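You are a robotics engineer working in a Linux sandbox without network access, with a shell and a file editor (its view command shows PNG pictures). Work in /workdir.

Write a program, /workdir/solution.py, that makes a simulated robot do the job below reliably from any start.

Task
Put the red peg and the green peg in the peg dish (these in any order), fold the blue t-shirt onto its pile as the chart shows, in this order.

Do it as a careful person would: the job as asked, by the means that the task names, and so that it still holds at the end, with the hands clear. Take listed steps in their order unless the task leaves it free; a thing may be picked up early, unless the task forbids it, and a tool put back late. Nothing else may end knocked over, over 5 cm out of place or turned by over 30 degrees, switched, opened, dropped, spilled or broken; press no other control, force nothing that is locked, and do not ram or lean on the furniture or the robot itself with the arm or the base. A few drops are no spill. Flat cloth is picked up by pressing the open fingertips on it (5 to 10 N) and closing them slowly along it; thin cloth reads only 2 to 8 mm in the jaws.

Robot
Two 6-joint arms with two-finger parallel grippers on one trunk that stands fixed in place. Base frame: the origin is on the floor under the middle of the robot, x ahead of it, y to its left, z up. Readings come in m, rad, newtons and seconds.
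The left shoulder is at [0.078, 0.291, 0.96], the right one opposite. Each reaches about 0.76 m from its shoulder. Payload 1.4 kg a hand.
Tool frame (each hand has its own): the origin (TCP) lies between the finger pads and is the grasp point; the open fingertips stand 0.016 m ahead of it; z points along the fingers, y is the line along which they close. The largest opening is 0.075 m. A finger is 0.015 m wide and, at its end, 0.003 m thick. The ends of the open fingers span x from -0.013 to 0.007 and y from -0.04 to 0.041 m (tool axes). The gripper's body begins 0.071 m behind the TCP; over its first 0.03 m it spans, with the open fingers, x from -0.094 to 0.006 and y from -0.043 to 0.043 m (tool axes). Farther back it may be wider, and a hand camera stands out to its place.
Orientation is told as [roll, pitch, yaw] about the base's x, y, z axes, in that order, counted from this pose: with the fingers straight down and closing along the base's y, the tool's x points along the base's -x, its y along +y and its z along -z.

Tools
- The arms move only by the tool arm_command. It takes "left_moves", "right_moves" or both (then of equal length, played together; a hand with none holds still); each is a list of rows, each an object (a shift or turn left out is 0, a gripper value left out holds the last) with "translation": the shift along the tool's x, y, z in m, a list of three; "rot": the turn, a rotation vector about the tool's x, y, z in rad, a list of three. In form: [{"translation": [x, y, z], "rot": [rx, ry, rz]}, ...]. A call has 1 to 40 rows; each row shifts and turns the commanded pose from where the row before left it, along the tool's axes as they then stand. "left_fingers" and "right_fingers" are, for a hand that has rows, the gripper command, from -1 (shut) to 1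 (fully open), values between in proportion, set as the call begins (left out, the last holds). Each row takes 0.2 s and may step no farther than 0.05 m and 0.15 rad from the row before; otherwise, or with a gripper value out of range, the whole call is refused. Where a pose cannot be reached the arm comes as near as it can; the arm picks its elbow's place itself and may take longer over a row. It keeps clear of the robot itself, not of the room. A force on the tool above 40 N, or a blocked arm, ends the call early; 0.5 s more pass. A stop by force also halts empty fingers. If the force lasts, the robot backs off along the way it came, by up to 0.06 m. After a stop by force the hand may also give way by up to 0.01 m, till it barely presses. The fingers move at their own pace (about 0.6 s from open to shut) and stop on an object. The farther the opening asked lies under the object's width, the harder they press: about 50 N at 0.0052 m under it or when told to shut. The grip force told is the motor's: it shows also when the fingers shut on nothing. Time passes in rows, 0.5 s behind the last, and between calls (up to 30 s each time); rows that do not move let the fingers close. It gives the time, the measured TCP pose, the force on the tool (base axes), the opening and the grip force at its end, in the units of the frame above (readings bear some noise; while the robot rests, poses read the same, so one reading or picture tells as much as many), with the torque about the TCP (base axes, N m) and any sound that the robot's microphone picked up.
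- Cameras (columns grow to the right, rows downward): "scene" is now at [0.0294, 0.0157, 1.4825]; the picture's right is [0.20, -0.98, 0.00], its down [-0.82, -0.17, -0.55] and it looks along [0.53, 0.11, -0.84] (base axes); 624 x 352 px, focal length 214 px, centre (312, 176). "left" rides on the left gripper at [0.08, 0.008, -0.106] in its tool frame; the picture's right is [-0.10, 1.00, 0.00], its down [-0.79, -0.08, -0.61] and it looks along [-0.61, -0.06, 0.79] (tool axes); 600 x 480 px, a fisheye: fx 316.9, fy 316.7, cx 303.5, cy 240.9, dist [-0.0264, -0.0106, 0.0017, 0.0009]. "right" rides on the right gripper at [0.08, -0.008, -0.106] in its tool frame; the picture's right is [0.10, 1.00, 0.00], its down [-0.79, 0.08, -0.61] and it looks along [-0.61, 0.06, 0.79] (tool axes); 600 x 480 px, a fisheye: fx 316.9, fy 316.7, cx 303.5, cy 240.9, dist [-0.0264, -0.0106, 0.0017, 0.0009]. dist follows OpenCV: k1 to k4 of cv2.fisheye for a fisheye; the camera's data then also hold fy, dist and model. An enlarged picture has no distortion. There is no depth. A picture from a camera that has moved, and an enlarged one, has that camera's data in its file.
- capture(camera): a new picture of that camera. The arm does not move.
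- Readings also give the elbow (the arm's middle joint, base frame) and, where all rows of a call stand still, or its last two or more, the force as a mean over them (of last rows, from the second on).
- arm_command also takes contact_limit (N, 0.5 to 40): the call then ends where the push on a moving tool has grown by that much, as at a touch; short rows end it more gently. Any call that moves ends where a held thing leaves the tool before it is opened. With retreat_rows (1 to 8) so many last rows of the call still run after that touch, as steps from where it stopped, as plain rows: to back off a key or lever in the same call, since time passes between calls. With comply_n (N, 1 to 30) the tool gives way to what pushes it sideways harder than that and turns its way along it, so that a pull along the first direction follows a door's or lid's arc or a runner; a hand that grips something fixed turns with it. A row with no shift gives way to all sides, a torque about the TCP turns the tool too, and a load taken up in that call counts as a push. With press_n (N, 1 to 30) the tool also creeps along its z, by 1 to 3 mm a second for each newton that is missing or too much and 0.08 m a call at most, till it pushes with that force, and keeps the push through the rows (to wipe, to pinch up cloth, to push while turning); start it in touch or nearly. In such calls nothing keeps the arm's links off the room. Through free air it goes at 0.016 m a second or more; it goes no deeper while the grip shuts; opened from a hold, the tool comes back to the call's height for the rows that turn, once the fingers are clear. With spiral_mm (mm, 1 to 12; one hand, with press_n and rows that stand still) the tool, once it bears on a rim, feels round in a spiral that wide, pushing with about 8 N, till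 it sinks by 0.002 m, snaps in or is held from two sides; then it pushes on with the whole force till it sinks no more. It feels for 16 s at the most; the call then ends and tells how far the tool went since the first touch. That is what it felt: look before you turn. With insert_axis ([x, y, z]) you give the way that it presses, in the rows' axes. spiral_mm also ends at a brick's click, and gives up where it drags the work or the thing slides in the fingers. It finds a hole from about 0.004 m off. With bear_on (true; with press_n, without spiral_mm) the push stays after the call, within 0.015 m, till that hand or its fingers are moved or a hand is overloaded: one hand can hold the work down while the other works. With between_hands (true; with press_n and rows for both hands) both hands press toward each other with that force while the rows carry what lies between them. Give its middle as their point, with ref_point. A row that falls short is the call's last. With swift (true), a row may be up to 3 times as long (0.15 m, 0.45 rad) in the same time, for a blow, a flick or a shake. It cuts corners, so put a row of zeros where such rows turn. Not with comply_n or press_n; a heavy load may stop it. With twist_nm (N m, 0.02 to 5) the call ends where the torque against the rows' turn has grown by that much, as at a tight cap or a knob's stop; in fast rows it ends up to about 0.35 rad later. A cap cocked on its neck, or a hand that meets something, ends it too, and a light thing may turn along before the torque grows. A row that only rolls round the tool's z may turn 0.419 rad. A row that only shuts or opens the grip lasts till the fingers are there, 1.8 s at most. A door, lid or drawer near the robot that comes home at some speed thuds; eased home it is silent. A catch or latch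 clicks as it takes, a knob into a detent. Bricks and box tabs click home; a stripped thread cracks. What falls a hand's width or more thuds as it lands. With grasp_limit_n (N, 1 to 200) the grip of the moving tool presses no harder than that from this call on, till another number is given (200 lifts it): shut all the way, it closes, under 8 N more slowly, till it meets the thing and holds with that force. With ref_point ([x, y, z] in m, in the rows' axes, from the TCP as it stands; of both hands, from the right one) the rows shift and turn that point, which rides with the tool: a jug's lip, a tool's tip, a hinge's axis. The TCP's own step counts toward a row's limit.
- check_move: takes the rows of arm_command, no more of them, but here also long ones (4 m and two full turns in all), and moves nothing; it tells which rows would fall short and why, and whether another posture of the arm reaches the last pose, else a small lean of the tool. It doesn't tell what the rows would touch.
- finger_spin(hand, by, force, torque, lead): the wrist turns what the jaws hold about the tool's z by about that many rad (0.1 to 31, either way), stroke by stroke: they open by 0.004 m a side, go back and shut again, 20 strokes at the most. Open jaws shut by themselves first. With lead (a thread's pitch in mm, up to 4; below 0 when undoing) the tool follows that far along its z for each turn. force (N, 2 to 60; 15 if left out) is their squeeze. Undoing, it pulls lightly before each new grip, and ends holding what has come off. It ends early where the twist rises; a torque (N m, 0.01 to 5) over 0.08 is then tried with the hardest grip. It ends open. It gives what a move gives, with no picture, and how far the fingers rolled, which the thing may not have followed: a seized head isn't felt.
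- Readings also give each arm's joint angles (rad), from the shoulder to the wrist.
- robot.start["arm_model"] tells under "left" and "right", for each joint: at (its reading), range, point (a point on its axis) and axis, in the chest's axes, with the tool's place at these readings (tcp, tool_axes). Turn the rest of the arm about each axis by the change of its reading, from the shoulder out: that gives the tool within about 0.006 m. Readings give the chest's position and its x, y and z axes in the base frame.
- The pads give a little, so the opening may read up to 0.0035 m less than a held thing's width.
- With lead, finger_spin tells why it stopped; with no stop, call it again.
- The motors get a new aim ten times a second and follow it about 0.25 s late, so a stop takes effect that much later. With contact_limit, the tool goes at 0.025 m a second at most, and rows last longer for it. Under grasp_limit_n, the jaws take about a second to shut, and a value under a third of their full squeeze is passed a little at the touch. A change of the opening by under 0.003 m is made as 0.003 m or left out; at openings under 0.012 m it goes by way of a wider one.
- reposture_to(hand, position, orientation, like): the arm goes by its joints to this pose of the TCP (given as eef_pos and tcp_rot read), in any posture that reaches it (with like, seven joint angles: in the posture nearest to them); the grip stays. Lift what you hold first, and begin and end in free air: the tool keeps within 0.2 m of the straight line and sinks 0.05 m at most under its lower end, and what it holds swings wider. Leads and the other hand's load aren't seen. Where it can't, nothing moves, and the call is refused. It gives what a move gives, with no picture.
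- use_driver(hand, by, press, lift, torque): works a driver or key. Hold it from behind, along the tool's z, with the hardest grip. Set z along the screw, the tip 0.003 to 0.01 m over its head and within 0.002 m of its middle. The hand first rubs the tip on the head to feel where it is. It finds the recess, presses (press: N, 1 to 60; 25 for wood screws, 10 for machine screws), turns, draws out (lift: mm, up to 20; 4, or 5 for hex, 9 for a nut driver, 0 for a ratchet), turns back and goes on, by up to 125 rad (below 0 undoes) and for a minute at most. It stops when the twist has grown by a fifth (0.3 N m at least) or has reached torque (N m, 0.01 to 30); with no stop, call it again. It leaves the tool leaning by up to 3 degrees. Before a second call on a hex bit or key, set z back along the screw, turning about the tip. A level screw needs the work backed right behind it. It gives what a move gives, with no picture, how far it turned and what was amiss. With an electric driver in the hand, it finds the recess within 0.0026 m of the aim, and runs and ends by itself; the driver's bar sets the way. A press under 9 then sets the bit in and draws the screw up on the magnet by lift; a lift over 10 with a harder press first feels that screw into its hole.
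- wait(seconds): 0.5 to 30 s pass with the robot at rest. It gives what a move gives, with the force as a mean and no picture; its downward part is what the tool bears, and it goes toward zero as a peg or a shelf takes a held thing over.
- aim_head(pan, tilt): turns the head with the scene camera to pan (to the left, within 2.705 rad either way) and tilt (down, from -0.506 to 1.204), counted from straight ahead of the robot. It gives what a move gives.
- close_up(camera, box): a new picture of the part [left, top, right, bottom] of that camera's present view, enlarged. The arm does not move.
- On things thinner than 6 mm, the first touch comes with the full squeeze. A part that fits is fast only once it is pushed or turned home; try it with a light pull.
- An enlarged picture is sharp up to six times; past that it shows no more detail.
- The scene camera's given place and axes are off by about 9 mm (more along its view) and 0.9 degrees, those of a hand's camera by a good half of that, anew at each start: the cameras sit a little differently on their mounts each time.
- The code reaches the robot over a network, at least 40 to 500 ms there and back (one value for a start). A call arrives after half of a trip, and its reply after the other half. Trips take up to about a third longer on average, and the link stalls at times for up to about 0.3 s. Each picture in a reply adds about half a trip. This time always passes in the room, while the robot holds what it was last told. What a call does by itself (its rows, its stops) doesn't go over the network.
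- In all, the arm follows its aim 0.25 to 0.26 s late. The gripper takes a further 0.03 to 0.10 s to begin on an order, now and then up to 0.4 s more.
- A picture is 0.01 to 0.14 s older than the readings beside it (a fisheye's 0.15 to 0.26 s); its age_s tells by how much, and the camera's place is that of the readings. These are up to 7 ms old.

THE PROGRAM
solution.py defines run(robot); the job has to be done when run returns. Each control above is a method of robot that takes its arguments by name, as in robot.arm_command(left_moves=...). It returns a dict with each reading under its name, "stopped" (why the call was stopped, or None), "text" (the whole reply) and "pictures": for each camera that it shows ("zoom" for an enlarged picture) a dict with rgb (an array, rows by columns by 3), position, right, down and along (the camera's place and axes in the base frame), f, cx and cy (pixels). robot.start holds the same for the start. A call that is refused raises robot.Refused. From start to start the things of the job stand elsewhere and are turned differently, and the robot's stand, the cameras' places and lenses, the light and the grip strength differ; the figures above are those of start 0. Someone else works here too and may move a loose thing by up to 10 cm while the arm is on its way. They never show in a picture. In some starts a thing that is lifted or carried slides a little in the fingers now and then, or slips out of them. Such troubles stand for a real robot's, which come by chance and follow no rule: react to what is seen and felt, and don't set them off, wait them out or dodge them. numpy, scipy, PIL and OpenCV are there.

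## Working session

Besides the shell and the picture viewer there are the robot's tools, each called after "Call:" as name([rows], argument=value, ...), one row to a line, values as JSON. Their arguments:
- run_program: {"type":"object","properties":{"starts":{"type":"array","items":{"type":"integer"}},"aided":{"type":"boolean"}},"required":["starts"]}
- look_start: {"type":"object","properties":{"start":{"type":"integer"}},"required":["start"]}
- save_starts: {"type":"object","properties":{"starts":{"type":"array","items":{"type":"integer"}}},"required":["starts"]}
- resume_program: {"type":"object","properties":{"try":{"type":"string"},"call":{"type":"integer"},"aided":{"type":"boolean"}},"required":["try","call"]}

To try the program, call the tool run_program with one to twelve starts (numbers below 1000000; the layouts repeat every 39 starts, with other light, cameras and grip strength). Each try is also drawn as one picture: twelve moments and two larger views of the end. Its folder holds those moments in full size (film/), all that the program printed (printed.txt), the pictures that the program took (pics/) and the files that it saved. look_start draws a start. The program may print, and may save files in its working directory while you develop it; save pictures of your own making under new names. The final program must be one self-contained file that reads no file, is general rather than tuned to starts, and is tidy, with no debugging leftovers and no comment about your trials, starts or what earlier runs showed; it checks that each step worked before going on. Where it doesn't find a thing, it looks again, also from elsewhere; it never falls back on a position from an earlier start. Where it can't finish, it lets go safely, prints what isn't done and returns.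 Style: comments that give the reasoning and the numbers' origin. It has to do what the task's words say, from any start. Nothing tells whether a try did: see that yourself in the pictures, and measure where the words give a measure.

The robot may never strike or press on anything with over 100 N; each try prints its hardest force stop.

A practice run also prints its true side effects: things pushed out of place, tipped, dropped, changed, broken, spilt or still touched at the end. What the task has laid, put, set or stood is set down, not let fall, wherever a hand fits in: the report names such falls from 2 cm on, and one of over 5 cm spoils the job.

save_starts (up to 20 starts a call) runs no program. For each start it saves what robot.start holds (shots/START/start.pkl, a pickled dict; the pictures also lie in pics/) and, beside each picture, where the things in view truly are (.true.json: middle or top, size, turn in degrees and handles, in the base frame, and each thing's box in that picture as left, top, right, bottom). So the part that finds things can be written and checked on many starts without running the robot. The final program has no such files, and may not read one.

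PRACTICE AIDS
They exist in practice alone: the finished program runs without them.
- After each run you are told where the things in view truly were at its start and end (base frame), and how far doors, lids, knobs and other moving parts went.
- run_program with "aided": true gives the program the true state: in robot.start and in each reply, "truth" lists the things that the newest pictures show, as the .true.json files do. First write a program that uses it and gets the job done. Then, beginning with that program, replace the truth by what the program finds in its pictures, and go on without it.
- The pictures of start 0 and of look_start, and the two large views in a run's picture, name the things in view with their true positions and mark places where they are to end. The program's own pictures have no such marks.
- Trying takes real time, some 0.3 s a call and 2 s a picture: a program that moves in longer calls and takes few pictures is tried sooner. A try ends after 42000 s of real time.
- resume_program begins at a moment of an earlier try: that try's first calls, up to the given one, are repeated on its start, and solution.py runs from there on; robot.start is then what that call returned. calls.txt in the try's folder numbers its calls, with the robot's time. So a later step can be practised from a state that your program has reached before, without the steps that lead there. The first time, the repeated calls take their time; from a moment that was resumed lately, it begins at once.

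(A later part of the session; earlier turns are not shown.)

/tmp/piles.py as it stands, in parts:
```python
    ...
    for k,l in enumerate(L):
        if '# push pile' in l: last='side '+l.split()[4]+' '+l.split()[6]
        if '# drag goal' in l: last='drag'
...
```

Call:
run_program(starts=[347,379,375,361,385,382,368,357,355,360,352,370], aided=true)

```text
start 347: the program crashed; ended at 53 s after 30 calls; force stops 0; side effects: none; picture: runs/046_start347/film.png
truly, at the start (base frame, m): peg middle [0.393, 0.521, 0.748], turned 55.0 degrees; peg dish top [0.53, 0.43, 0.744], turned -90.0 degrees; peg middle [0.498, -0.102, 0.748], turned 87.0 degrees; blue t-shirt middle [0.486, 0.079, 0.766], its own corners (two of the hem, then the upper outer ends) [[0.504, 0.072, 0.741], [0.47, 0.13, 0.741], [0.448, 0.166, 0.745], [0.553, 0.006, 0.741]], the middle of its top edge [0.485, 0.194, 0.741], 24% lying open; folded blue t-shirt middle [0.565, -0.337, 0.771], turned -59.0 degrees; folded blue t-shirt middle [0.577, -0.342, 0.75], turned -62.0 degrees; peg dish middle [0.53, 0.43, 0.755], turned -90.0 degrees
truly, at the end (base frame, m): peg middle [0.393, 0.521, 0.748], turned 55.0 degrees; peg dish top [0.53, 0.43, 0.744], turned -90.0 degrees; peg middle [0.482, -0.071, 0.748], turned 49.0 degrees; blue t-shirt middle [0.486, 0.079, 0.766], its own corners (two of the hem, then the upper outer ends) [[0.504, 0.072, 0.741], [0.47, 0.13, 0.741], [0.448, 0.166, 0.745], [0.553, 0.006, 0.741]], the middle of its top edge [0.485, 0.194, 0.741], 24% lying open
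Traceback (most recent call last):
  File "solution.py", line 2088, in run
    _dev(robot); raise SystemError('experiment only')
                 ^^^^^^^^^^^^^^^^^^^^^^^^^^^^^^^^^^^^
SystemError: experiment only

start 379: the program crashed; ended at 132 s after 58 calls; force stops 0; side effects: none; picture: runs/046_start379/film.png
truly, at the start (base frame, m): peg middle [0.342, 0.282, 0.748], turned 41.0 degrees; peg dish top [0.53, 0.38, 0.744], turned -90.0 degrees; peg middle [0.356, -0.228, 0.748], turned 123.0 degrees; blue t-shirt middle [0.514, 0.058, 0.766], its own corners (two of the hem, then the upper outer ends) [[0.533, 0.057, 0.741], [0.485, 0.103, 0.741], [0.454, 0.132, 0.745], [0.597, 0.005, 0.741]], the middle of its top edge [0.483, 0.169, 0.741], 24% lying open; peg dish middle [0.53, 0.38, 0.755], turned -90.0 degrees
truly, at the end (base frame, m): peg middle [0.342, 0.282, 0.748], turned 41.0 degrees; peg dish top [0.53, 0.38, 0.744], turned -90.0 degrees; peg middle [0.3, -0.224, 0.748], turned 91.0 degrees; blue t-shirt middle [0.514, 0.058, 0.766], its own corners (two of the hem, then the upper outer ends) [[0.533, 0.057, 0.741], [0.485, 0.103, 0.741], [0.454, 0.132, 0.745], [0.597, 0.005, 0.741]], the middle of its top edge [0.483, 0.169, 0.741], 24% lying open
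Traceback (most recent call last):
  File "solution.py", line 2088, in run
    _dev(robot); raise SystemError('experiment only')
                 ^^^^^^^^^^^^^^^^^^^^^^^^^^^^^^^^^^^^
SystemError: experiment only

start 375: the program crashed; ended at 82 s after 38 calls; force stops 0; side effects: none; picture: runs/046_start375/film.png
truly, at the start (base frame, m): peg middle [0.464, 0.415, 0.748], turned 28.0 degrees; peg dish top [0.53, 0.53, 0.744], turned -90.0 degrees; peg middle [0.356, 0.13, 0.748], turned -98.0 degrees; blue t-shirt middle [0.56, 0.167, 0.766], its own corners (two of the hem, then the upper outer ends) [[0.575, 0.155, 0.741], [0.563, 0.221, 0.741], [0.554, 0.262, 0.745], [0.597, 0.076, 0.741]], the middle of its top edge [0.599, 0.276, 0.741], 24% lying open; folded blue t-shirt middle [0.559, -0.23, 0.771], turned -108.0 degrees; folded blue t-shirt middle [0.565, -0.239, 0.75], turned -111.0 degrees
truly, at the end (base frame, m): peg middle [0.464, 0.415, 0.748], turned 28.0 degrees; peg dish top [0.53, 0.53, 0.744], turned -90.0 degrees; peg middle [0.356, 0.13, 0.748], turned -98.0 degrees; blue t-shirt middle [0.56, 0.167, 0.766], its own corners (two of the hem, then the upper outer ends) [[0.575, 0.155, 0.741], [0.563, 0.221, 0.741], [0.554, 0.262, 0.745], [0.597, 0.076, 0.741]], the middle of its top edge [0.599, 0.276, 0.741], 24% lying open
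Traceback (most recent call last):
  File "solution.py", line 2088, in run
    _dev(robot); raise SystemError('experiment only')
                 ^^^^^^^^^^^^^^^^^^^^^^^^^^^^^^^^^^^^
SystemError: experiment only

start 361: the program crashed; ended at 50 s after 23 calls; force stops 0; side effects: none; picture: runs/046_start361/film.png
truly, at the start (base frame, m): peg middle [0.483, 0.577, 0.748], turned 18.0 degrees; peg dish top [0.335, 0.435, 0.744], turned 71.0 degrees; peg middle [0.391, -0.005, 0.748], turned -108.0 degrees; blue t-shirt middle [0.489, 0.158, 0.766], its own corners (two of the hem, then the upper outer ends) [[0.508, 0.157, 0.741], [0.458, 0.202, 0.741], [0.426, 0.229, 0.745], [0.574, 0.108, 0.741]], the middle of its top edge [0.454, 0.267, 0.741], 24% lying open; folded blue t-shirt middle [0.56, -0.242, 0.771], turned -66.0 degrees; peg dish middle [0.335, 0.435, 0.755], turned 71.0 degrees; folded blue t-shirt middle [0.572, -0.245, 0.75], turned -69.0 degrees
truly, at the end (base frame, m): peg middle [0.483, 0.577, 0.748], turned 18.0 degrees; peg dish top [0.335, 0.435, 0.744], turned 71.0 degrees; peg middle [0.391, -0.005, 0.748], turned -108.0 degrees; blue t-shirt middle [0.489, 0.158, 0.766], its own corners (two of the hem, then the upper outer ends) [[0.508, 0.157, 0.741], [0.458, 0.202, 0.741], [0.426, 0.229, 0.745], [0.574, 0.108, 0.741]], the middle of its top edge [0.454, 0.267, 0.741], 24% lying open; peg dish middle [0.335, 0.435, 0.755], turned 71.0 degrees
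Traceback (most recent call last):
  File "solution.py", line 2088, in run
    _dev(robot); raise SystemError('experiment only')
                 ^^^^^^^^^^^^^^^^^^^^^^^^^^^^^^^^^^^^
SystemError: experiment only

start 385: the program crashed; ended at 90 s after 44 calls; force stops 0; side effects: none; picture: runs/046_start385/film.png
truly, at the start (base frame, m): peg middle [0.373, 0.312, 0.748], turned 176.0 degrees; peg dish top [0.53, 0.53, 0.744], turned -90.0 degrees; peg middle [0.363, 0.021, 0.748], turned -121.0 degrees; blue t-shirt middle [0.545, 0.198, 0.766], its own corners (two of the hem, then the upper outer ends) [[0.564, 0.195, 0.741], [0.52, 0.246, 0.741], [0.492, 0.277, 0.745], [0.623, 0.138, 0.741]], the middle of its top edge [0.524, 0.312, 0.741], 24% lying open; peg dish middle [0.53, 0.53, 0.755], turned -90.0 degrees; folded blue t-shirt middle [0.569, -0.102, 0.771], turned -104.0 degrees; folded blue t-shirt middle [0.577, -0.113, 0.75], turned -106.0 degrees
truly, at the end (base frame, m): peg middle [0.373, 0.312, 0.748], turned 176.0 degrees; peg dish top [0.53, 0.53, 0.744], turned -90.0 degrees; peg middle [0.363, 0.021, 0.748], turned -121.0 degrees; blue t-shirt middle [0.545, 0.198, 0.765], its own corners (two of the hem, then the upper outer ends) [[0.564, 0.195, 0.741], [0.52, 0.246, 0.741], [0.492, 0.277, 0.745], [0.623, 0.138, 0.741]], the middle of its top edge [0.524, 0.312, 0.741], 24% lying open
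Traceback (most recent call last):
  File "solution.py", line 2088, in run
    _dev(robot); raise SystemError('experiment only')
                 ^^^^^^^^^^^^^^^^^^^^^^^^^^^^^^^^^^^^
SystemError: experiment only

start 382: the program crashed; ended at 83 s after 38 calls; force stops 0; side effects: none; picture: runs/046_start382/film.png
truly, at the start (base frame, m): peg middle [0.355, 0.331, 0.748], turned -139.0 degrees; peg dish top [0.411, 0.55, 0.744], turned -131.0 degrees; peg middle [0.477, -0.014, 0.748], turned 83.0 degrees; blue t-shirt middle [0.556, 0.15, 0.766], its own corners (two of the hem, then the upper outer ends) [[0.574, 0.146, 0.741], [0.532, 0.198, 0.741], [0.505, 0.23, 0.745], [0.632, 0.088, 0.741]], the middle of its top edge [0.538, 0.264, 0.741], 24% lying open; folded blue t-shirt middle [0.513, -0.254, 0.771], turned -112.0 degrees; folded blue t-shirt middle [0.519, -0.261, 0.75], turned -115.0 degrees; peg dish middle [0.411, 0.55, 0.755], turned -131.0 degrees
truly, at the end (base frame, m): peg middle [0.355, 0.331, 0.748], turned -139.0 degrees; peg dish top [0.411, 0.55, 0.744], turned -131.0 degrees; peg middle [0.483, -0.013, 0.748], turned 90.0 degrees; blue t-shirt middle [0.556, 0.15, 0.766], its own corners (two of the hem, then the upper outer ends) [[0.574, 0.146, 0.741], [0.532, 0.198, 0.741], [0.505, 0.23, 0.745], [0.632, 0.088, 0.741]], the middle of its top edge [0.538, 0.264, 0.741], 24% lying open; peg dish middle [0.411, 0.55, 0.755], turned -131.0 degrees
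Traceback (most recent call last):
  File "solution.py", line 2088, in run
    _dev(robot); raise SystemError('experiment only')
                 ^^^^^^^^^^^^^^^^^^^^^^^^^^^^^^^^^^^^
SystemError: experiment only

start 368: the program crashed; ended at 82 s after 39 calls; force stops 0; side effects: none; picture: runs/046_start368/film.png
truly, at the start (base frame, m): peg middle [0.324, 0.027, 0.748], turned 57.0 degrees; peg dish top [0.48, 0.23, 0.744], turned -90.0 degrees; peg middle [0.457, -0.299, 0.748], turned -161.0 degrees; blue t-shirt middle [0.442, -0.102, 0.766], its own corners (two of the hem, then the upper outer ends) [[0.46, -0.107, 0.741], [0.423, -0.052, 0.741], [0.398, -0.017, 0.745], [0.513, -0.17, 0.741]], the middle of its top edge [0.434, 0.013, 0.741], 24% lying open; peg dish middle [0.48, 0.23, 0.755], turned -90.0 degrees; folded blue t-shirt middle [0.585, -0.517, 0.771], turned -103.0 degrees
truly, at the end (base frame, m): peg middle [0.324, 0.027, 0.748], turned 57.0 degrees; peg dish top [0.48, 0.23, 0.744], turned -90.0 degrees; peg middle [0.551, -0.348, 0.748], turned 155.0 degrees; blue t-shirt middle [0.442, -0.102, 0.765], its own corners (two of the hem, then the upper outer ends) [[0.46, -0.107, 0.741], [0.423, -0.052, 0.741], [0.398, -0.017, 0.745], [0.513, -0.17, 0.741]], the middle of its top edge [0.434, 0.013, 0.741], 24% lying open
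Traceback (most recent call last):
  File "solution.py", line 2088, in run
    _dev(robot); raise SystemError('experiment only')
                 ^^^^^^^^^^^^^^^^^^^^^^^^^^^^^^^^^^^^
SystemError: experiment only

start 357: the program crashed; ended at 123 s after 61 calls; force stops 0; side effects: gw tee pile was pushed out of place; picture: runs/046_start357/film.png
truly, at the start (base frame, m): peg middle [0.386, 0.258, 0.748], turned -33.0 degrees; peg dish top [0.37, 0.458, 0.744], turned 1.0 degrees; peg middle [0.338, -0.443, 0.748], turned -161.0 degrees; blue t-shirt middle [0.542, 0.009, 0.766], its own corners (two of the hem, then the upper outer ends) [[0.561, 0.01, 0.741], [0.507, 0.049, 0.741], [0.472, 0.073, 0.745], [0.633, -0.031, 0.741]], the middle of its top edge [0.495, 0.114, 0.741], 24% lying open; peg dish middle [0.37, 0.458, 0.755], turned 1.0 degrees; folded blue t-shirt middle [0.638, -0.372, 0.771], turned -78.0 degrees; folded blue t-shirt middle [0.651, -0.371, 0.75], turned -80.0 degrees
truly, at the end (base frame, m): peg middle [0.386, 0.258, 0.748], turned -33.0 degrees; peg dish top [0.37, 0.458, 0.744], turned 1.0 degrees; peg middle [0.331, -0.45, 0.748], turned -165.0 degrees; blue t-shirt middle [0.542, 0.009, 0.766], its own corners (two of the hem, then the upper outer ends) [[0.561, 0.01, 0.741], [0.507, 0.049, 0.741], [0.472, 0.073, 0.745], [0.633, -0.031, 0.741]], the middle of its top edge [0.495, 0.114, 0.741], 24% lying open; peg dish middle [0.37, 0.458, 0.755], turned 1.0 degrees
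Traceback (most recent call last):
  File "solution.py", line 2088, in run
    _dev(robot); raise SystemError('experiment only')
                 ^^^^^^^^^^^^^^^^^^^^^^^^^^^^^^^^^^^^
SystemError: experiment only

start 355: the program crashed; ended at 77 s after 35 calls; force stops 0; side effects: none; picture: runs/046_start355/film.png
truly, at the start (base frame, m): peg middle [0.376, 0.173, 0.748], turned 27.0 degrees; peg dish top [0.446, 0.405, 0.744], turned -170.0 degrees; peg middle [0.345, -0.433, 0.748], turned 60.0 degrees; blue t-shirt middle [0.47, -0.047, 0.766], its own corners (two of the hem, then the upper outer ends) [[0.489, -0.051, 0.741], [0.447, 0.001, 0.741], [0.42, 0.034, 0.745], [0.546, -0.11, 0.741]], the middle of its top edge [0.453, 0.067, 0.741], 24% lying open; peg dish middle [0.446, 0.405, 0.755], turned -170.0 degrees; folded blue t-shirt middle [0.541, -0.366, 0.771], turned -101.0 degrees; folded blue t-shirt middle [0.549, -0.379, 0.75], turned -104.0 degrees
truly, at the end (base frame, m): peg middle [0.376, 0.173, 0.748], turned 27.0 degrees; peg dish top [0.446, 0.405, 0.744], turned -170.0 degrees; peg middle [0.322, -0.432, 0.748], turned 98.0 degrees; blue t-shirt middle [0.47, -0.047, 0.766], its own corners (two of the hem, then the upper outer ends) [[0.489, -0.051, 0.741], [0.447, 0.001, 0.741], [0.42, 0.034, 0.745], [0.546, -0.11, 0.741]], the middle of its top edge [0.453, 0.067, 0.741], 24% lying open; peg dish middle [0.446, 0.405, 0.755], turned -170.0 degrees
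Traceback (most recent call last):
  File "solution.py", line 2088, in run
    _dev(robot); raise SystemError('experiment only')
                 ^^^^^^^^^^^^^^^^^^^^^^^^^^^^^^^^^^^^
SystemError: experiment only

start 360: the program crashed; ended at 64 s after 35 calls; force stops 0; side effects: none; picture: runs/046_start360/film.png
truly, at the start (base frame, m): peg middle [0.314, 0.537, 0.748], turned -128.0 degrees; peg dish top [0.379, 0.348, 0.744], turned 86.0 degrees; peg middle [0.35, -0.03, 0.748], turned -160.0 degrees; blue t-shirt middle [0.488, 0.106, 0.766], its own corners (two of the hem, then the upper outer ends) [[0.506, 0.1, 0.741], [0.469, 0.156, 0.741], [0.446, 0.191, 0.745], [0.557, 0.036, 0.741]], the middle of its top edge [0.482, 0.221, 0.741], 24% lying open; peg dish middle [0.379, 0.348, 0.755], turned 86.0 degrees; folded blue t-shirt middle [0.456, -0.29, 0.771], turned -117.0 degrees; folded blue t-shirt middle [0.46, -0.297, 0.75], turned -119.0 degrees
truly, at the end (base frame, m): peg middle [0.314, 0.537, 0.748], turned -128.0 degrees; peg dish top [0.379, 0.348, 0.744], turned 86.0 degrees; peg middle [0.35, -0.03, 0.748], turned -160.0 degrees; blue t-shirt middle [0.488, 0.106, 0.766], its own corners (two of the hem, then the upper outer ends) [[0.506, 0.1, 0.741], [0.469, 0.156, 0.741], [0.446, 0.191, 0.745], [0.557, 0.036, 0.741]], the middle of its top edge [0.482, 0.221, 0.741], 24% lying open; peg dish middle [0.379, 0.348, 0.755], turned 86.0 degrees; folded blue t-shirt middle [0.457, -0.31, 0.771], turned -123.0 degrees; folded blue t-shirt middle [0.454, -0.311, 0.75], turned -122.0 degrees
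Traceback (most recent call last):
  File "solution.py", line 2088, in run
    _dev(robot); raise SystemError('experiment only')
                 ^^^^^^^^^^^^^^^^^^^^^^^^^^^^^^^^^^^^
SystemError: experiment only

start 352: the program crashed; ended at 32 s after 18 calls; force stops 0; side effects: none; picture: runs/046_start352/film.png
truly, at the start (base frame, m): peg middle [0.419, 0.05, 0.748], turned -85.0 degrees; peg dish top [0.446, 0.457, 0.744], turned -177.0 degrees; peg middle [0.475, -0.059, 0.748], turned -126.0 degrees; blue t-shirt middle [0.597, 0.18, 0.766], its own corners (two of the hem, then the upper outer ends) [[0.616, 0.179, 0.741], [0.568, 0.225, 0.741], [0.537, 0.254, 0.745], [0.68, 0.127, 0.741]], the middle of its top edge [0.566, 0.291, 0.741], 24% lying open; folded blue t-shirt middle [0.518, -0.212, 0.771], turned -94.0 degrees; peg dish middle [0.446, 0.457, 0.755], turned -177.0 degrees; folded blue t-shirt middle [0.528, -0.224, 0.75], turned -97.0 degrees
truly, at the end (base frame, m): peg middle [0.419, 0.05, 0.748], turned -85.0 degrees; peg dish top [0.446, 0.457, 0.744], turned -177.0 degrees; peg middle [0.496, -0.113, 0.748], turned -176.0 degrees; blue t-shirt middle [0.597, 0.18, 0.766], its own corners (two of the hem, then the upper outer ends) [[0.616, 0.179, 0.741], [0.568, 0.225, 0.741], [0.537, 0.254, 0.745], [0.68, 0.127, 0.741]], the middle of its top edge [0.566, 0.291, 0.741], 24% lying open; peg dish middle [0.446, 0.457, 0.755], turned -177.0 degrees
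Traceback (most recent call last):
  File "solution.py", line 2088, in run
    _dev(robot); raise SystemError('experiment only')
                 ^^^^^^^^^^^^^^^^^^^^^^^^^^^^^^^^^^^^
SystemError: experiment only

start 370: the program crashed; ended at 81 s after 45 calls; force stops 0; side effects: none; picture: runs/046_start370/film.png
truly, at the start (base frame, m): peg middle [0.386, 0.204, 0.748], turned 125.0 degrees; peg dish top [0.48, 0.33, 0.744], turned -90.0 degrees; peg middle [0.357, -0.207, 0.748], turned -14.0 degrees; blue t-shirt middle [0.456, 0.001, 0.766], its own corners (two of the hem, then the upper outer ends) [[0.471, -0.011, 0.741], [0.458, 0.055, 0.741], [0.45, 0.096, 0.745], [0.494, -0.09, 0.741]], the middle of its top edge [0.495, 0.11, 0.741], 24% lying open; peg dish middle [0.48, 0.33, 0.755], turned -90.0 degrees; folded blue t-shirt middle [0.475, -0.41, 0.771], turned -120.0 degrees; folded blue t-shirt middle [0.479, -0.418, 0.75], turned -122.0 degrees
truly, at the end (base frame, m): peg middle [0.386, 0.204, 0.748], turned 125.0 degrees; peg dish top [0.48, 0.33, 0.744], turned -90.0 degrees; peg middle [0.311, -0.191, 0.748], turned 15.0 degrees; blue t-shirt middle [0.456, 0.001, 0.766], its own corners (two of the hem, then the upper outer ends) [[0.471, -0.011, 0.741], [0.458, 0.055, 0.741], [0.45, 0.096, 0.745], [0.494, -0.09, 0.741]], the middle of its top edge [0.495, 0.11, 0.741], 24% lying open; folded blue t-shirt middle [0.451, -0.399, 0.771], turned -105.0 degrees; folded blue t-shirt middle [0.459, -0.407, 0.75], turned -106.0 degrees
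Traceback (most recent call last):
  File "solution.py", line 2088, in run
    _dev(robot); raise SystemError('experiment only')
                 ^^^^^^^^^^^^^^^^^^^^^^^^^^^^^^^^^^^^
SystemError: experiment only
```

```bash
cd /workdir; cp -r runs/046_* keep/; for s in 347 379 375 361 385 382 368 357 355 360 352 370; do echo == $s; grep -E '# push|# pile|!!|ALL DONE|Trouble' runs/046_start$s/log.txt | grep -v 'push level -\?0.00' | sed 's/   # //; s/push pile //' | cut -c1-150; done; sed -i 's/\*7)\[:7\]/*9)[:9]/; s/n=200/n=160/' /tmp/piles.py; python /tmp/piles.py view/a.png keep/046_start{347,379,375,361,385,382,368,357,355,370}
```

```text
== 347
pile [ 0.558 -0.356] 29.6133 misfit 0.0055
pile [ 0.556 -0.356] 30.3295 misfit 0.0056
pile [ 0.423 -0.226] 14.5731 misfit 0.0043
pile [ 0.414 -0.224] 16.7217 misfit 0.0044
pile [ 0.411 -0.224] 16.7217 misfit 0.0043
side 3 slant 0.4 way 0.1669 turn 14.3447 expect [ 0.533 -0.339] hand 1 opening 0.075 short 0.0 lead 0.1987
pile [ 0.527 -0.363] 18.8911 misfit 0.0062
ALL DONE [-0.031 -0.006]
== 379
pile [ 0.635 -0.355] 8.2925 misfit 0.0044
pile [ 0.635 -0.355] 9.0087 misfit 0.0044
pile [ 0.41  -0.208] 8.2925 misfit 0.0051
side 3 slant 0.4 way 0.22 turn 18.9076 expect [ 0.553 -0.375] hand 1 opening 0.075 short 0.0 lead 0.1987
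pile [ 0.517 -0.381] 25.0515 misfit 0.0056
side 3 slant 0.4 way 0.042 turn -3.6055 expect [ 0.547 -0.41 ] hand 1 opening 0.075 short -0.0007 lead 0.1987
pile [ 0.529 -0.402] 19.2974 misfit 0.0058
side 1 slant -0.4 way 0.0961 turn 16.5133 expect [ 0.522 -0.306] hand 1 opening 0.0177 short 0.0 lead 0.05
pile [ 0.512 -0.316] 50.8508 misfit 0.0058
side 3 slant -0.2 way 0.0961 turn -16.5133 expect [ 0.561 -0.398] hand 1 opening 0.0338 short 0.0141 lead 0.1987
pile [ 0.547 -0.394] 20.0136 misfit 0.0076
side 1 slant -0.4 way 0.0961 turn 0.0 expect [ 0.552 -0.298] hand 1 opening 0.0257 short 0.0061 lead 0.05
pile [ 0.522 -0.298] 20.0136 misfit 0.0052
side 3 slant 0.4 way 0.0961 turn 0.0 expect [ 0.588 -0.369] hand 1 opening 0.075 short 0.0275 lead 0.1987
pile [ 0.576 -0.389] 16.4326 misfit 0.0055
side 1 slant -0.4 way 0.0553 turn 0.0 expect [ 0.582 -0.334] hand 1 opening 0.0209 short -0.0041 lead 0.05
pile [ 0.564 -0.334] 10.703 misfit 0.0049
side 1 slant -0.4 way 0.0241 turn 2.0753 expect [ 0.569 -0.31 ] hand 1 opening 0.0338 short -0.0092 lead 0.05
pile [ 0.571 -0.304] 15.6431 misfit 0.0049
side 3 slant 0.4 way 0.0729 turn 0.0 expect [ 0.616 -0.361] hand 1 opening 0.075 short 0.0128 lead 0.1987
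pile [ 0.604 -0.365] 12.7783 misfit 0.0051
ALL DONE [-0.031 -0.01 ]
== 375
pile [ 0.538 -0.229] -18.619 misfit 0.0049
pile [ 0.538 -0.229] -18.619 misfit 0.0048
pile [ 0.471 -0.136] -1.4303 misfit 0.0085
pile [ 0.456 -0.136] 5.7317 misfit 0.0083
side 3 slant 0.4 way 0.0961 turn -8.2566 expect [ 0.496 -0.223] hand 1 opening 0.075 short 0.0 lead 0.1987
push level 0.01 [1.2 3.4 6.6]
pile [ 0.498 -0.243] -6.8221 misfit 0.008
side 1 slant -0.4 way 0.0318 turn 0.0 expect [ 0.514 -0.216] hand 1 opening 0.075 short 0.0 lead 0.1987
pile [ 0.518 -0.198] -3.2411 misfit 0.0079
side 3 slant 0.4 way 0.0318 turn -2.7354 expect [ 0.528 -0.228] hand 1 opening 0.075 short -0.0201 lead 0.05
push level 0.015 [-0.3  2.3  9.3]
side 3 slant 0.4 way 0.0318 turn -2.7354 expect [ 0.528 -0.228] hand 1 opening 0.0503 short -0.0201 lead 0.05
pile [ 0.524 -0.22 ] -8.8413 misfit 0.0059
ALL DONE [-0.014  0.009]
== 361
pile [ 0.551 -0.246] 24.263 misfit 0.0051
pile [ 0.551 -0.246] 24.263 misfit 0.0051
pile [ 0.454 -0.159] 12.0877 misfit 0.0057
side 3 slant 0.4 way 0.1266 turn 10.883 expect [ 0.536 -0.256] hand 1 opening 0.075 short 0.0 lead 0.1987
pile [ 0.522 -0.262] 25.8354 misfit 0.0053
side 0 slant 0.0 way 0.0318 turn -2.7354 expect [ 0.551 -0.249] hand 0 opening 0.0155 short 0.0 lead 0.05
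pile [ 0.529 -0.257] 23.8162 misfit 0.0045
ALL DONE [-0.022 -0.011]
== 385
pile [ 0.58  -0.087] -15.038 misfit 0.0051
pile [ 0.58  -0.085] -14.3218 misfit 0.0051
pile [ 0.507 -0.058] 9.3127 misfit 0.0047
pile [ 0.503 -0.057] 10.0289 misfit 0.0047
side 3 slant 0.4 way 0.0553 turn -9.5048 expect [ 0.529 -0.106] hand 1 opening 0.0209 short 0.0 lead 0.05
pile [ 0.505 -0.082] -5.9217 misfit 0.0045
side 1 slant -0.4 way 0.0553 turn 4.7524 expect [ 0.529 -0.033] hand 1 opening 0.075 short 0.0 lead 0.1987
pile [ 0.531 -0.021] -0.4531 misfit 0.0046
side 3 slant 0.4 way 0.0729 turn 0.0 expect [ 0.559 -0.088] hand 1 opening 0.0155 short 0.0278 lead 0.05
pile [ 0.537 -0.09 ] 0.9793 misfit 0.0044
side 3 slant 0.4 way 0.0241 turn -2.0753 expect [ 0.547 -0.112] hand 1 opening 0.0209 short 0.0256 lead 0.05
pile [ 0.541 -0.12 ] -6.1094 misfit 0.0046
side 1 slant -0.4 way 0.042 turn 0.0 expect [ 0.561 -0.084] hand 1 opening 0.075 short -0.0121 lead 0.1987
pile [ 0.559 -0.08 ] -4.677 misfit 0.0045
ALL DONE [-0.021  0.007]
== 382
pile [ 0.516 -0.26 ] -21.6686 misfit 0.0046
pile [ 0.516 -0.26 ] -21.6686 misfit 0.0046
pile [ 0.44  -0.134] 1.2498 misfit 0.0046
side 3 slant 0.4 way 0.1266 turn -10.883 expect [ 0.481 -0.254] hand 1 opening 0.075 short 0.0 lead 0.1987
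push level 0.0108 [-2.   1.5  9.6]
pile [ 0.453 -0.25 ] -8.917 misfit 0.0044
side 3 slant 0.4 way 0.0553 turn 0.0 expect [ 0.466 -0.304] hand 1 opening 0.075 short 0.0046 lead 0.1987
pile [ 0.47 -0.31] -9.6332 misfit 0.0045
side 1 slant -0.4 way 0.0553 turn 0.0 expect [ 0.5   -0.263] hand 1 opening 0.075 short 0.0 lead 0.1987
pile [ 0.48  -0.267] -5.336 misfit 0.0045
side 1 slant -0.4 way 0.0241 turn -2.0753 expect [ 0.491 -0.246] hand 1 opening 0.075 short 0.0073 lead 0.1987
pile [ 0.485 -0.242] -3.8304 misfit 0.0044
side 3 slant 0.4 way 0.0241 turn -4.1506 expect [ 0.493 -0.265] hand 1 opening 0.075 short -0.0007 lead 0.1987
pile [ 0.493 -0.267] -10.8457 misfit 0.0044
ALL DONE [-0.024 -0.007]
== 368
pile [ 0.565 -0.526] -14.8468 misfit 0.0054
pile [ 0.565 -0.526] -14.8468 misfit 0.0054
pile [ 0.416 -0.381] 4.4906 misfit 0.0045
side 3 slant 0.4 way 0.22 turn -37.8152 expect [ 0.449 -0.599] hand 1 opening 0.075 short 0.0 lead 0.1987
push level 0.0123 [-1.1 -0.2  7.2]
side 3 slant 0.4 way 0.22 turn -37.8152 expect [ 0.449 -0.599] hand 1 opening 0.075 short 0.0 lead 0.1987
pile [ 0.401 -0.559] -54.8106 misfit 0.0053
side 1 slant -0.2 way 0.1669 turn 28.6894 expect [ 0.532 -0.456] hand 1 opening 0.075 short 0.0 lead 0.05
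pile [ 0.528 -0.458] -29.7021 misfit 0.0053
side 3 slant 0.4 way 0.0729 turn 0.0 expect [ 0.519 -0.53 ] hand 1 opening 0.075 short 0.03 lead 0.05
push level 0.0117 [-2.6  0.7  6.8]
pile [ 0.497 -0.566] -25.4049 misfit 0.0061
side 1 slant -0.4 way 0.0729 turn 0.0 expect [ 0.552 -0.518] hand 1 opening 0.075 short 0.0044 lead 0.05
pile [ 0.55  -0.516] -28.9859 misfit 0.0058
ALL DONE [-0.015  0.011]
== 357
pile [ 0.647 -0.397] 12.2527 misfit 0.0063
pile [ 0.647 -0.397] 12.2527 misfit 0.0062
pile [ 0.393 -0.295] 4.3745 misfit 0.0042
pile [ 0.392 -0.293] 4.3745 misfit 0.0041
pile [ 0.392 -0.293] 4.3745 misfit 0.0041
side 1 slant -0.4 way 0.0729 turn 6.2641 expect [ 0.412 -0.223] hand 1 opening 0.075 short 0.0 lead 0.1987
push level 0.0101 [-0.3  0.2  6.7]
pile [ 0.39  -0.255] 14.2196 misfit 0.0042
side 3 slant 0.4 way 0.1669 turn 14.3447 expect [ 0.506 -0.374] hand 1 opening 0.075 short 0.0 lead 0.1987
pile [ 0.494 -0.404] 27.8481 misfit 0.007
side 0 slant -0.4 way 0.0961 turn 8.2566 expect [ 0.589 -0.389] hand 1 opening 0.0257 short 0.0 lead 0.1987
pile [ 0.547 -0.369] 49.7125 misfit 0.0079
side 2 slant 0.4 way 0.0961 turn -8.2566 expect [ 0.512 -0.458] hand 1 opening 0.0177 short 0.0 lead 0.05
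pile [ 0.496 -0.456] 35.0101 misfit 0.0083
side 0 slant -0.2 way 0.0961 turn 0.0 expect [ 0.584 -0.418] hand 1 opening 0.0338 short 0.0278 lead 0.1987
pile [ 0.582 -0.386] 46.4693 misfit 0.0083
side 0 slant -0.4 way 0.0553 turn 0.0 expect [ 0.633 -0.364] hand 1 opening 0.075 short 0.0111 lead 0.1987
push level 0.0 [ 1.1 -1.4  6.3]
pile [ 0.631 -0.354] 54.3474 misfit 0.0087
side 3 slant -0.2 way 0.0553 turn -9.5048 expect [ 0.665 -0.397] hand 1 opening 0.075 short -0.025 lead 0.6594
pile [ 0.665 -0.389] 47.7074 misfit 0.0088
ALL DONE [0.018 0.008]
== 355
pile [ 0.527 -0.364] -11.429 misfit 0.0045
pile [ 0.527 -0.364] -11.429 misfit 0.0045
pile [ 0.429 -0.334] -0.6861 misfit 0.0046
pile [ 0.422 -0.333] -2.8347 misfit 0.0046
pile [ 0.413 -0.33 ] 1.4625 misfit 0.0047
side 3 slant 0.4 way 0.1266 turn 0.0 expect [ 0.466 -0.446] hand 1 opening 0.075 short 0.0 lead 0.1987
pile [ 0.458 -0.44 ] -2.8347 misfit 0.0047
side 1 slant -0.4 way 0.0961 turn -8.2566 expect [ 0.505 -0.356] hand 1 opening 0.075 short 0.0 lead 0.1987
pile [ 0.507 -0.364] -10.3751 misfit 0.0044
ALL DONE [-0.02 -0.  ]
== 360
pile [ 0.456 -0.299] -27.0922 misfit 0.0048
pile [ 0.456 -0.299] -27.0922 misfit 0.0048
pile [ 0.418 -0.171] -5.6063 misfit 0.0043
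pile [ 0.413 -0.175] -7.7549 misfit 0.0043
pile [ 0.411 -0.175] -7.7549 misfit 0.0042
side 3 slant 0.4 way 0.1266 turn -10.883 expect [ 0.433 -0.3  ] hand 1 opening 0.075 short 0.0 lead 0.1987
pile [ 0.403 -0.296] -20.7865 misfit 0.0043
side 0 slant 0.4 way 0.0553 turn -9.5048 expect [ 0.458 -0.299] hand 1 opening 0.0155 short 0.0 lead 0.05
pile [ 0.454 -0.317] -32.4399 misfit 0.0062
ALL DONE [-0.001 -0.018]
== 352
pile [ 0.492 -0.197] -4.1518 misfit 0.0052
pile [ 0.492 -0.197] -4.1518 misfit 0.0052
pile [ 0.461 -0.127] 5.1588 misfit 0.0053
side 3 slant 0.4 way 0.0729 turn 0.0 expect [ 0.495 -0.192] hand 1 opening 0.075 short 0.0 lead 0.1987
pile [ 0.477 -0.19 ] 0.8616 misfit 0.0052
ALL DONE [-0.015  0.007]
== 370
pile [ 0.464 -0.42 ] -29.965 misfit 0.0046
pile [ 0.464 -0.42 ] -29.965 misfit 0.0046
pile [ 0.424 -0.296] -7.7629 misfit 0.0044
pile [ 0.418 -0.299] -9.9115 misfit 0.0045
pile [ 0.411 -0.3  ] -9.9115 misfit 0.0044
side 3 slant 0.4 way 0.1266 turn -10.883 expect [ 0.428 -0.425] hand 1 opening 0.075 short 0.0 lead 0.1987
pile [ 0.41  -0.419] -21.5106 misfit 0.0041
side 1 slant -0.4 way 0.042 turn 0.0 expect [ 0.439 -0.389] hand 1 opening 0.075 short 0.0 lead 0.1987
pile [ 0.425 -0.397] -17.9297 misfit 0.0041
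side 3 slant 0.4 way 0.0318 turn 0.0 expect [ 0.428 -0.429] hand 1 opening 0.075 short 0.0028 lead 0.1987
push level -0.0 [2.1 2.  9.1]
pile [ 0.422 -0.435] -18.6458 misfit 0.0041
side 1 slant -0.4 way 0.0318 turn 0.0 expect [ 0.443 -0.411] hand 1 opening 0.075 short 0.0126 lead 0.1987
pile [ 0.441 -0.409] -15.0649 misfit 0.004
ALL DONE [-0.024  0.011]
```

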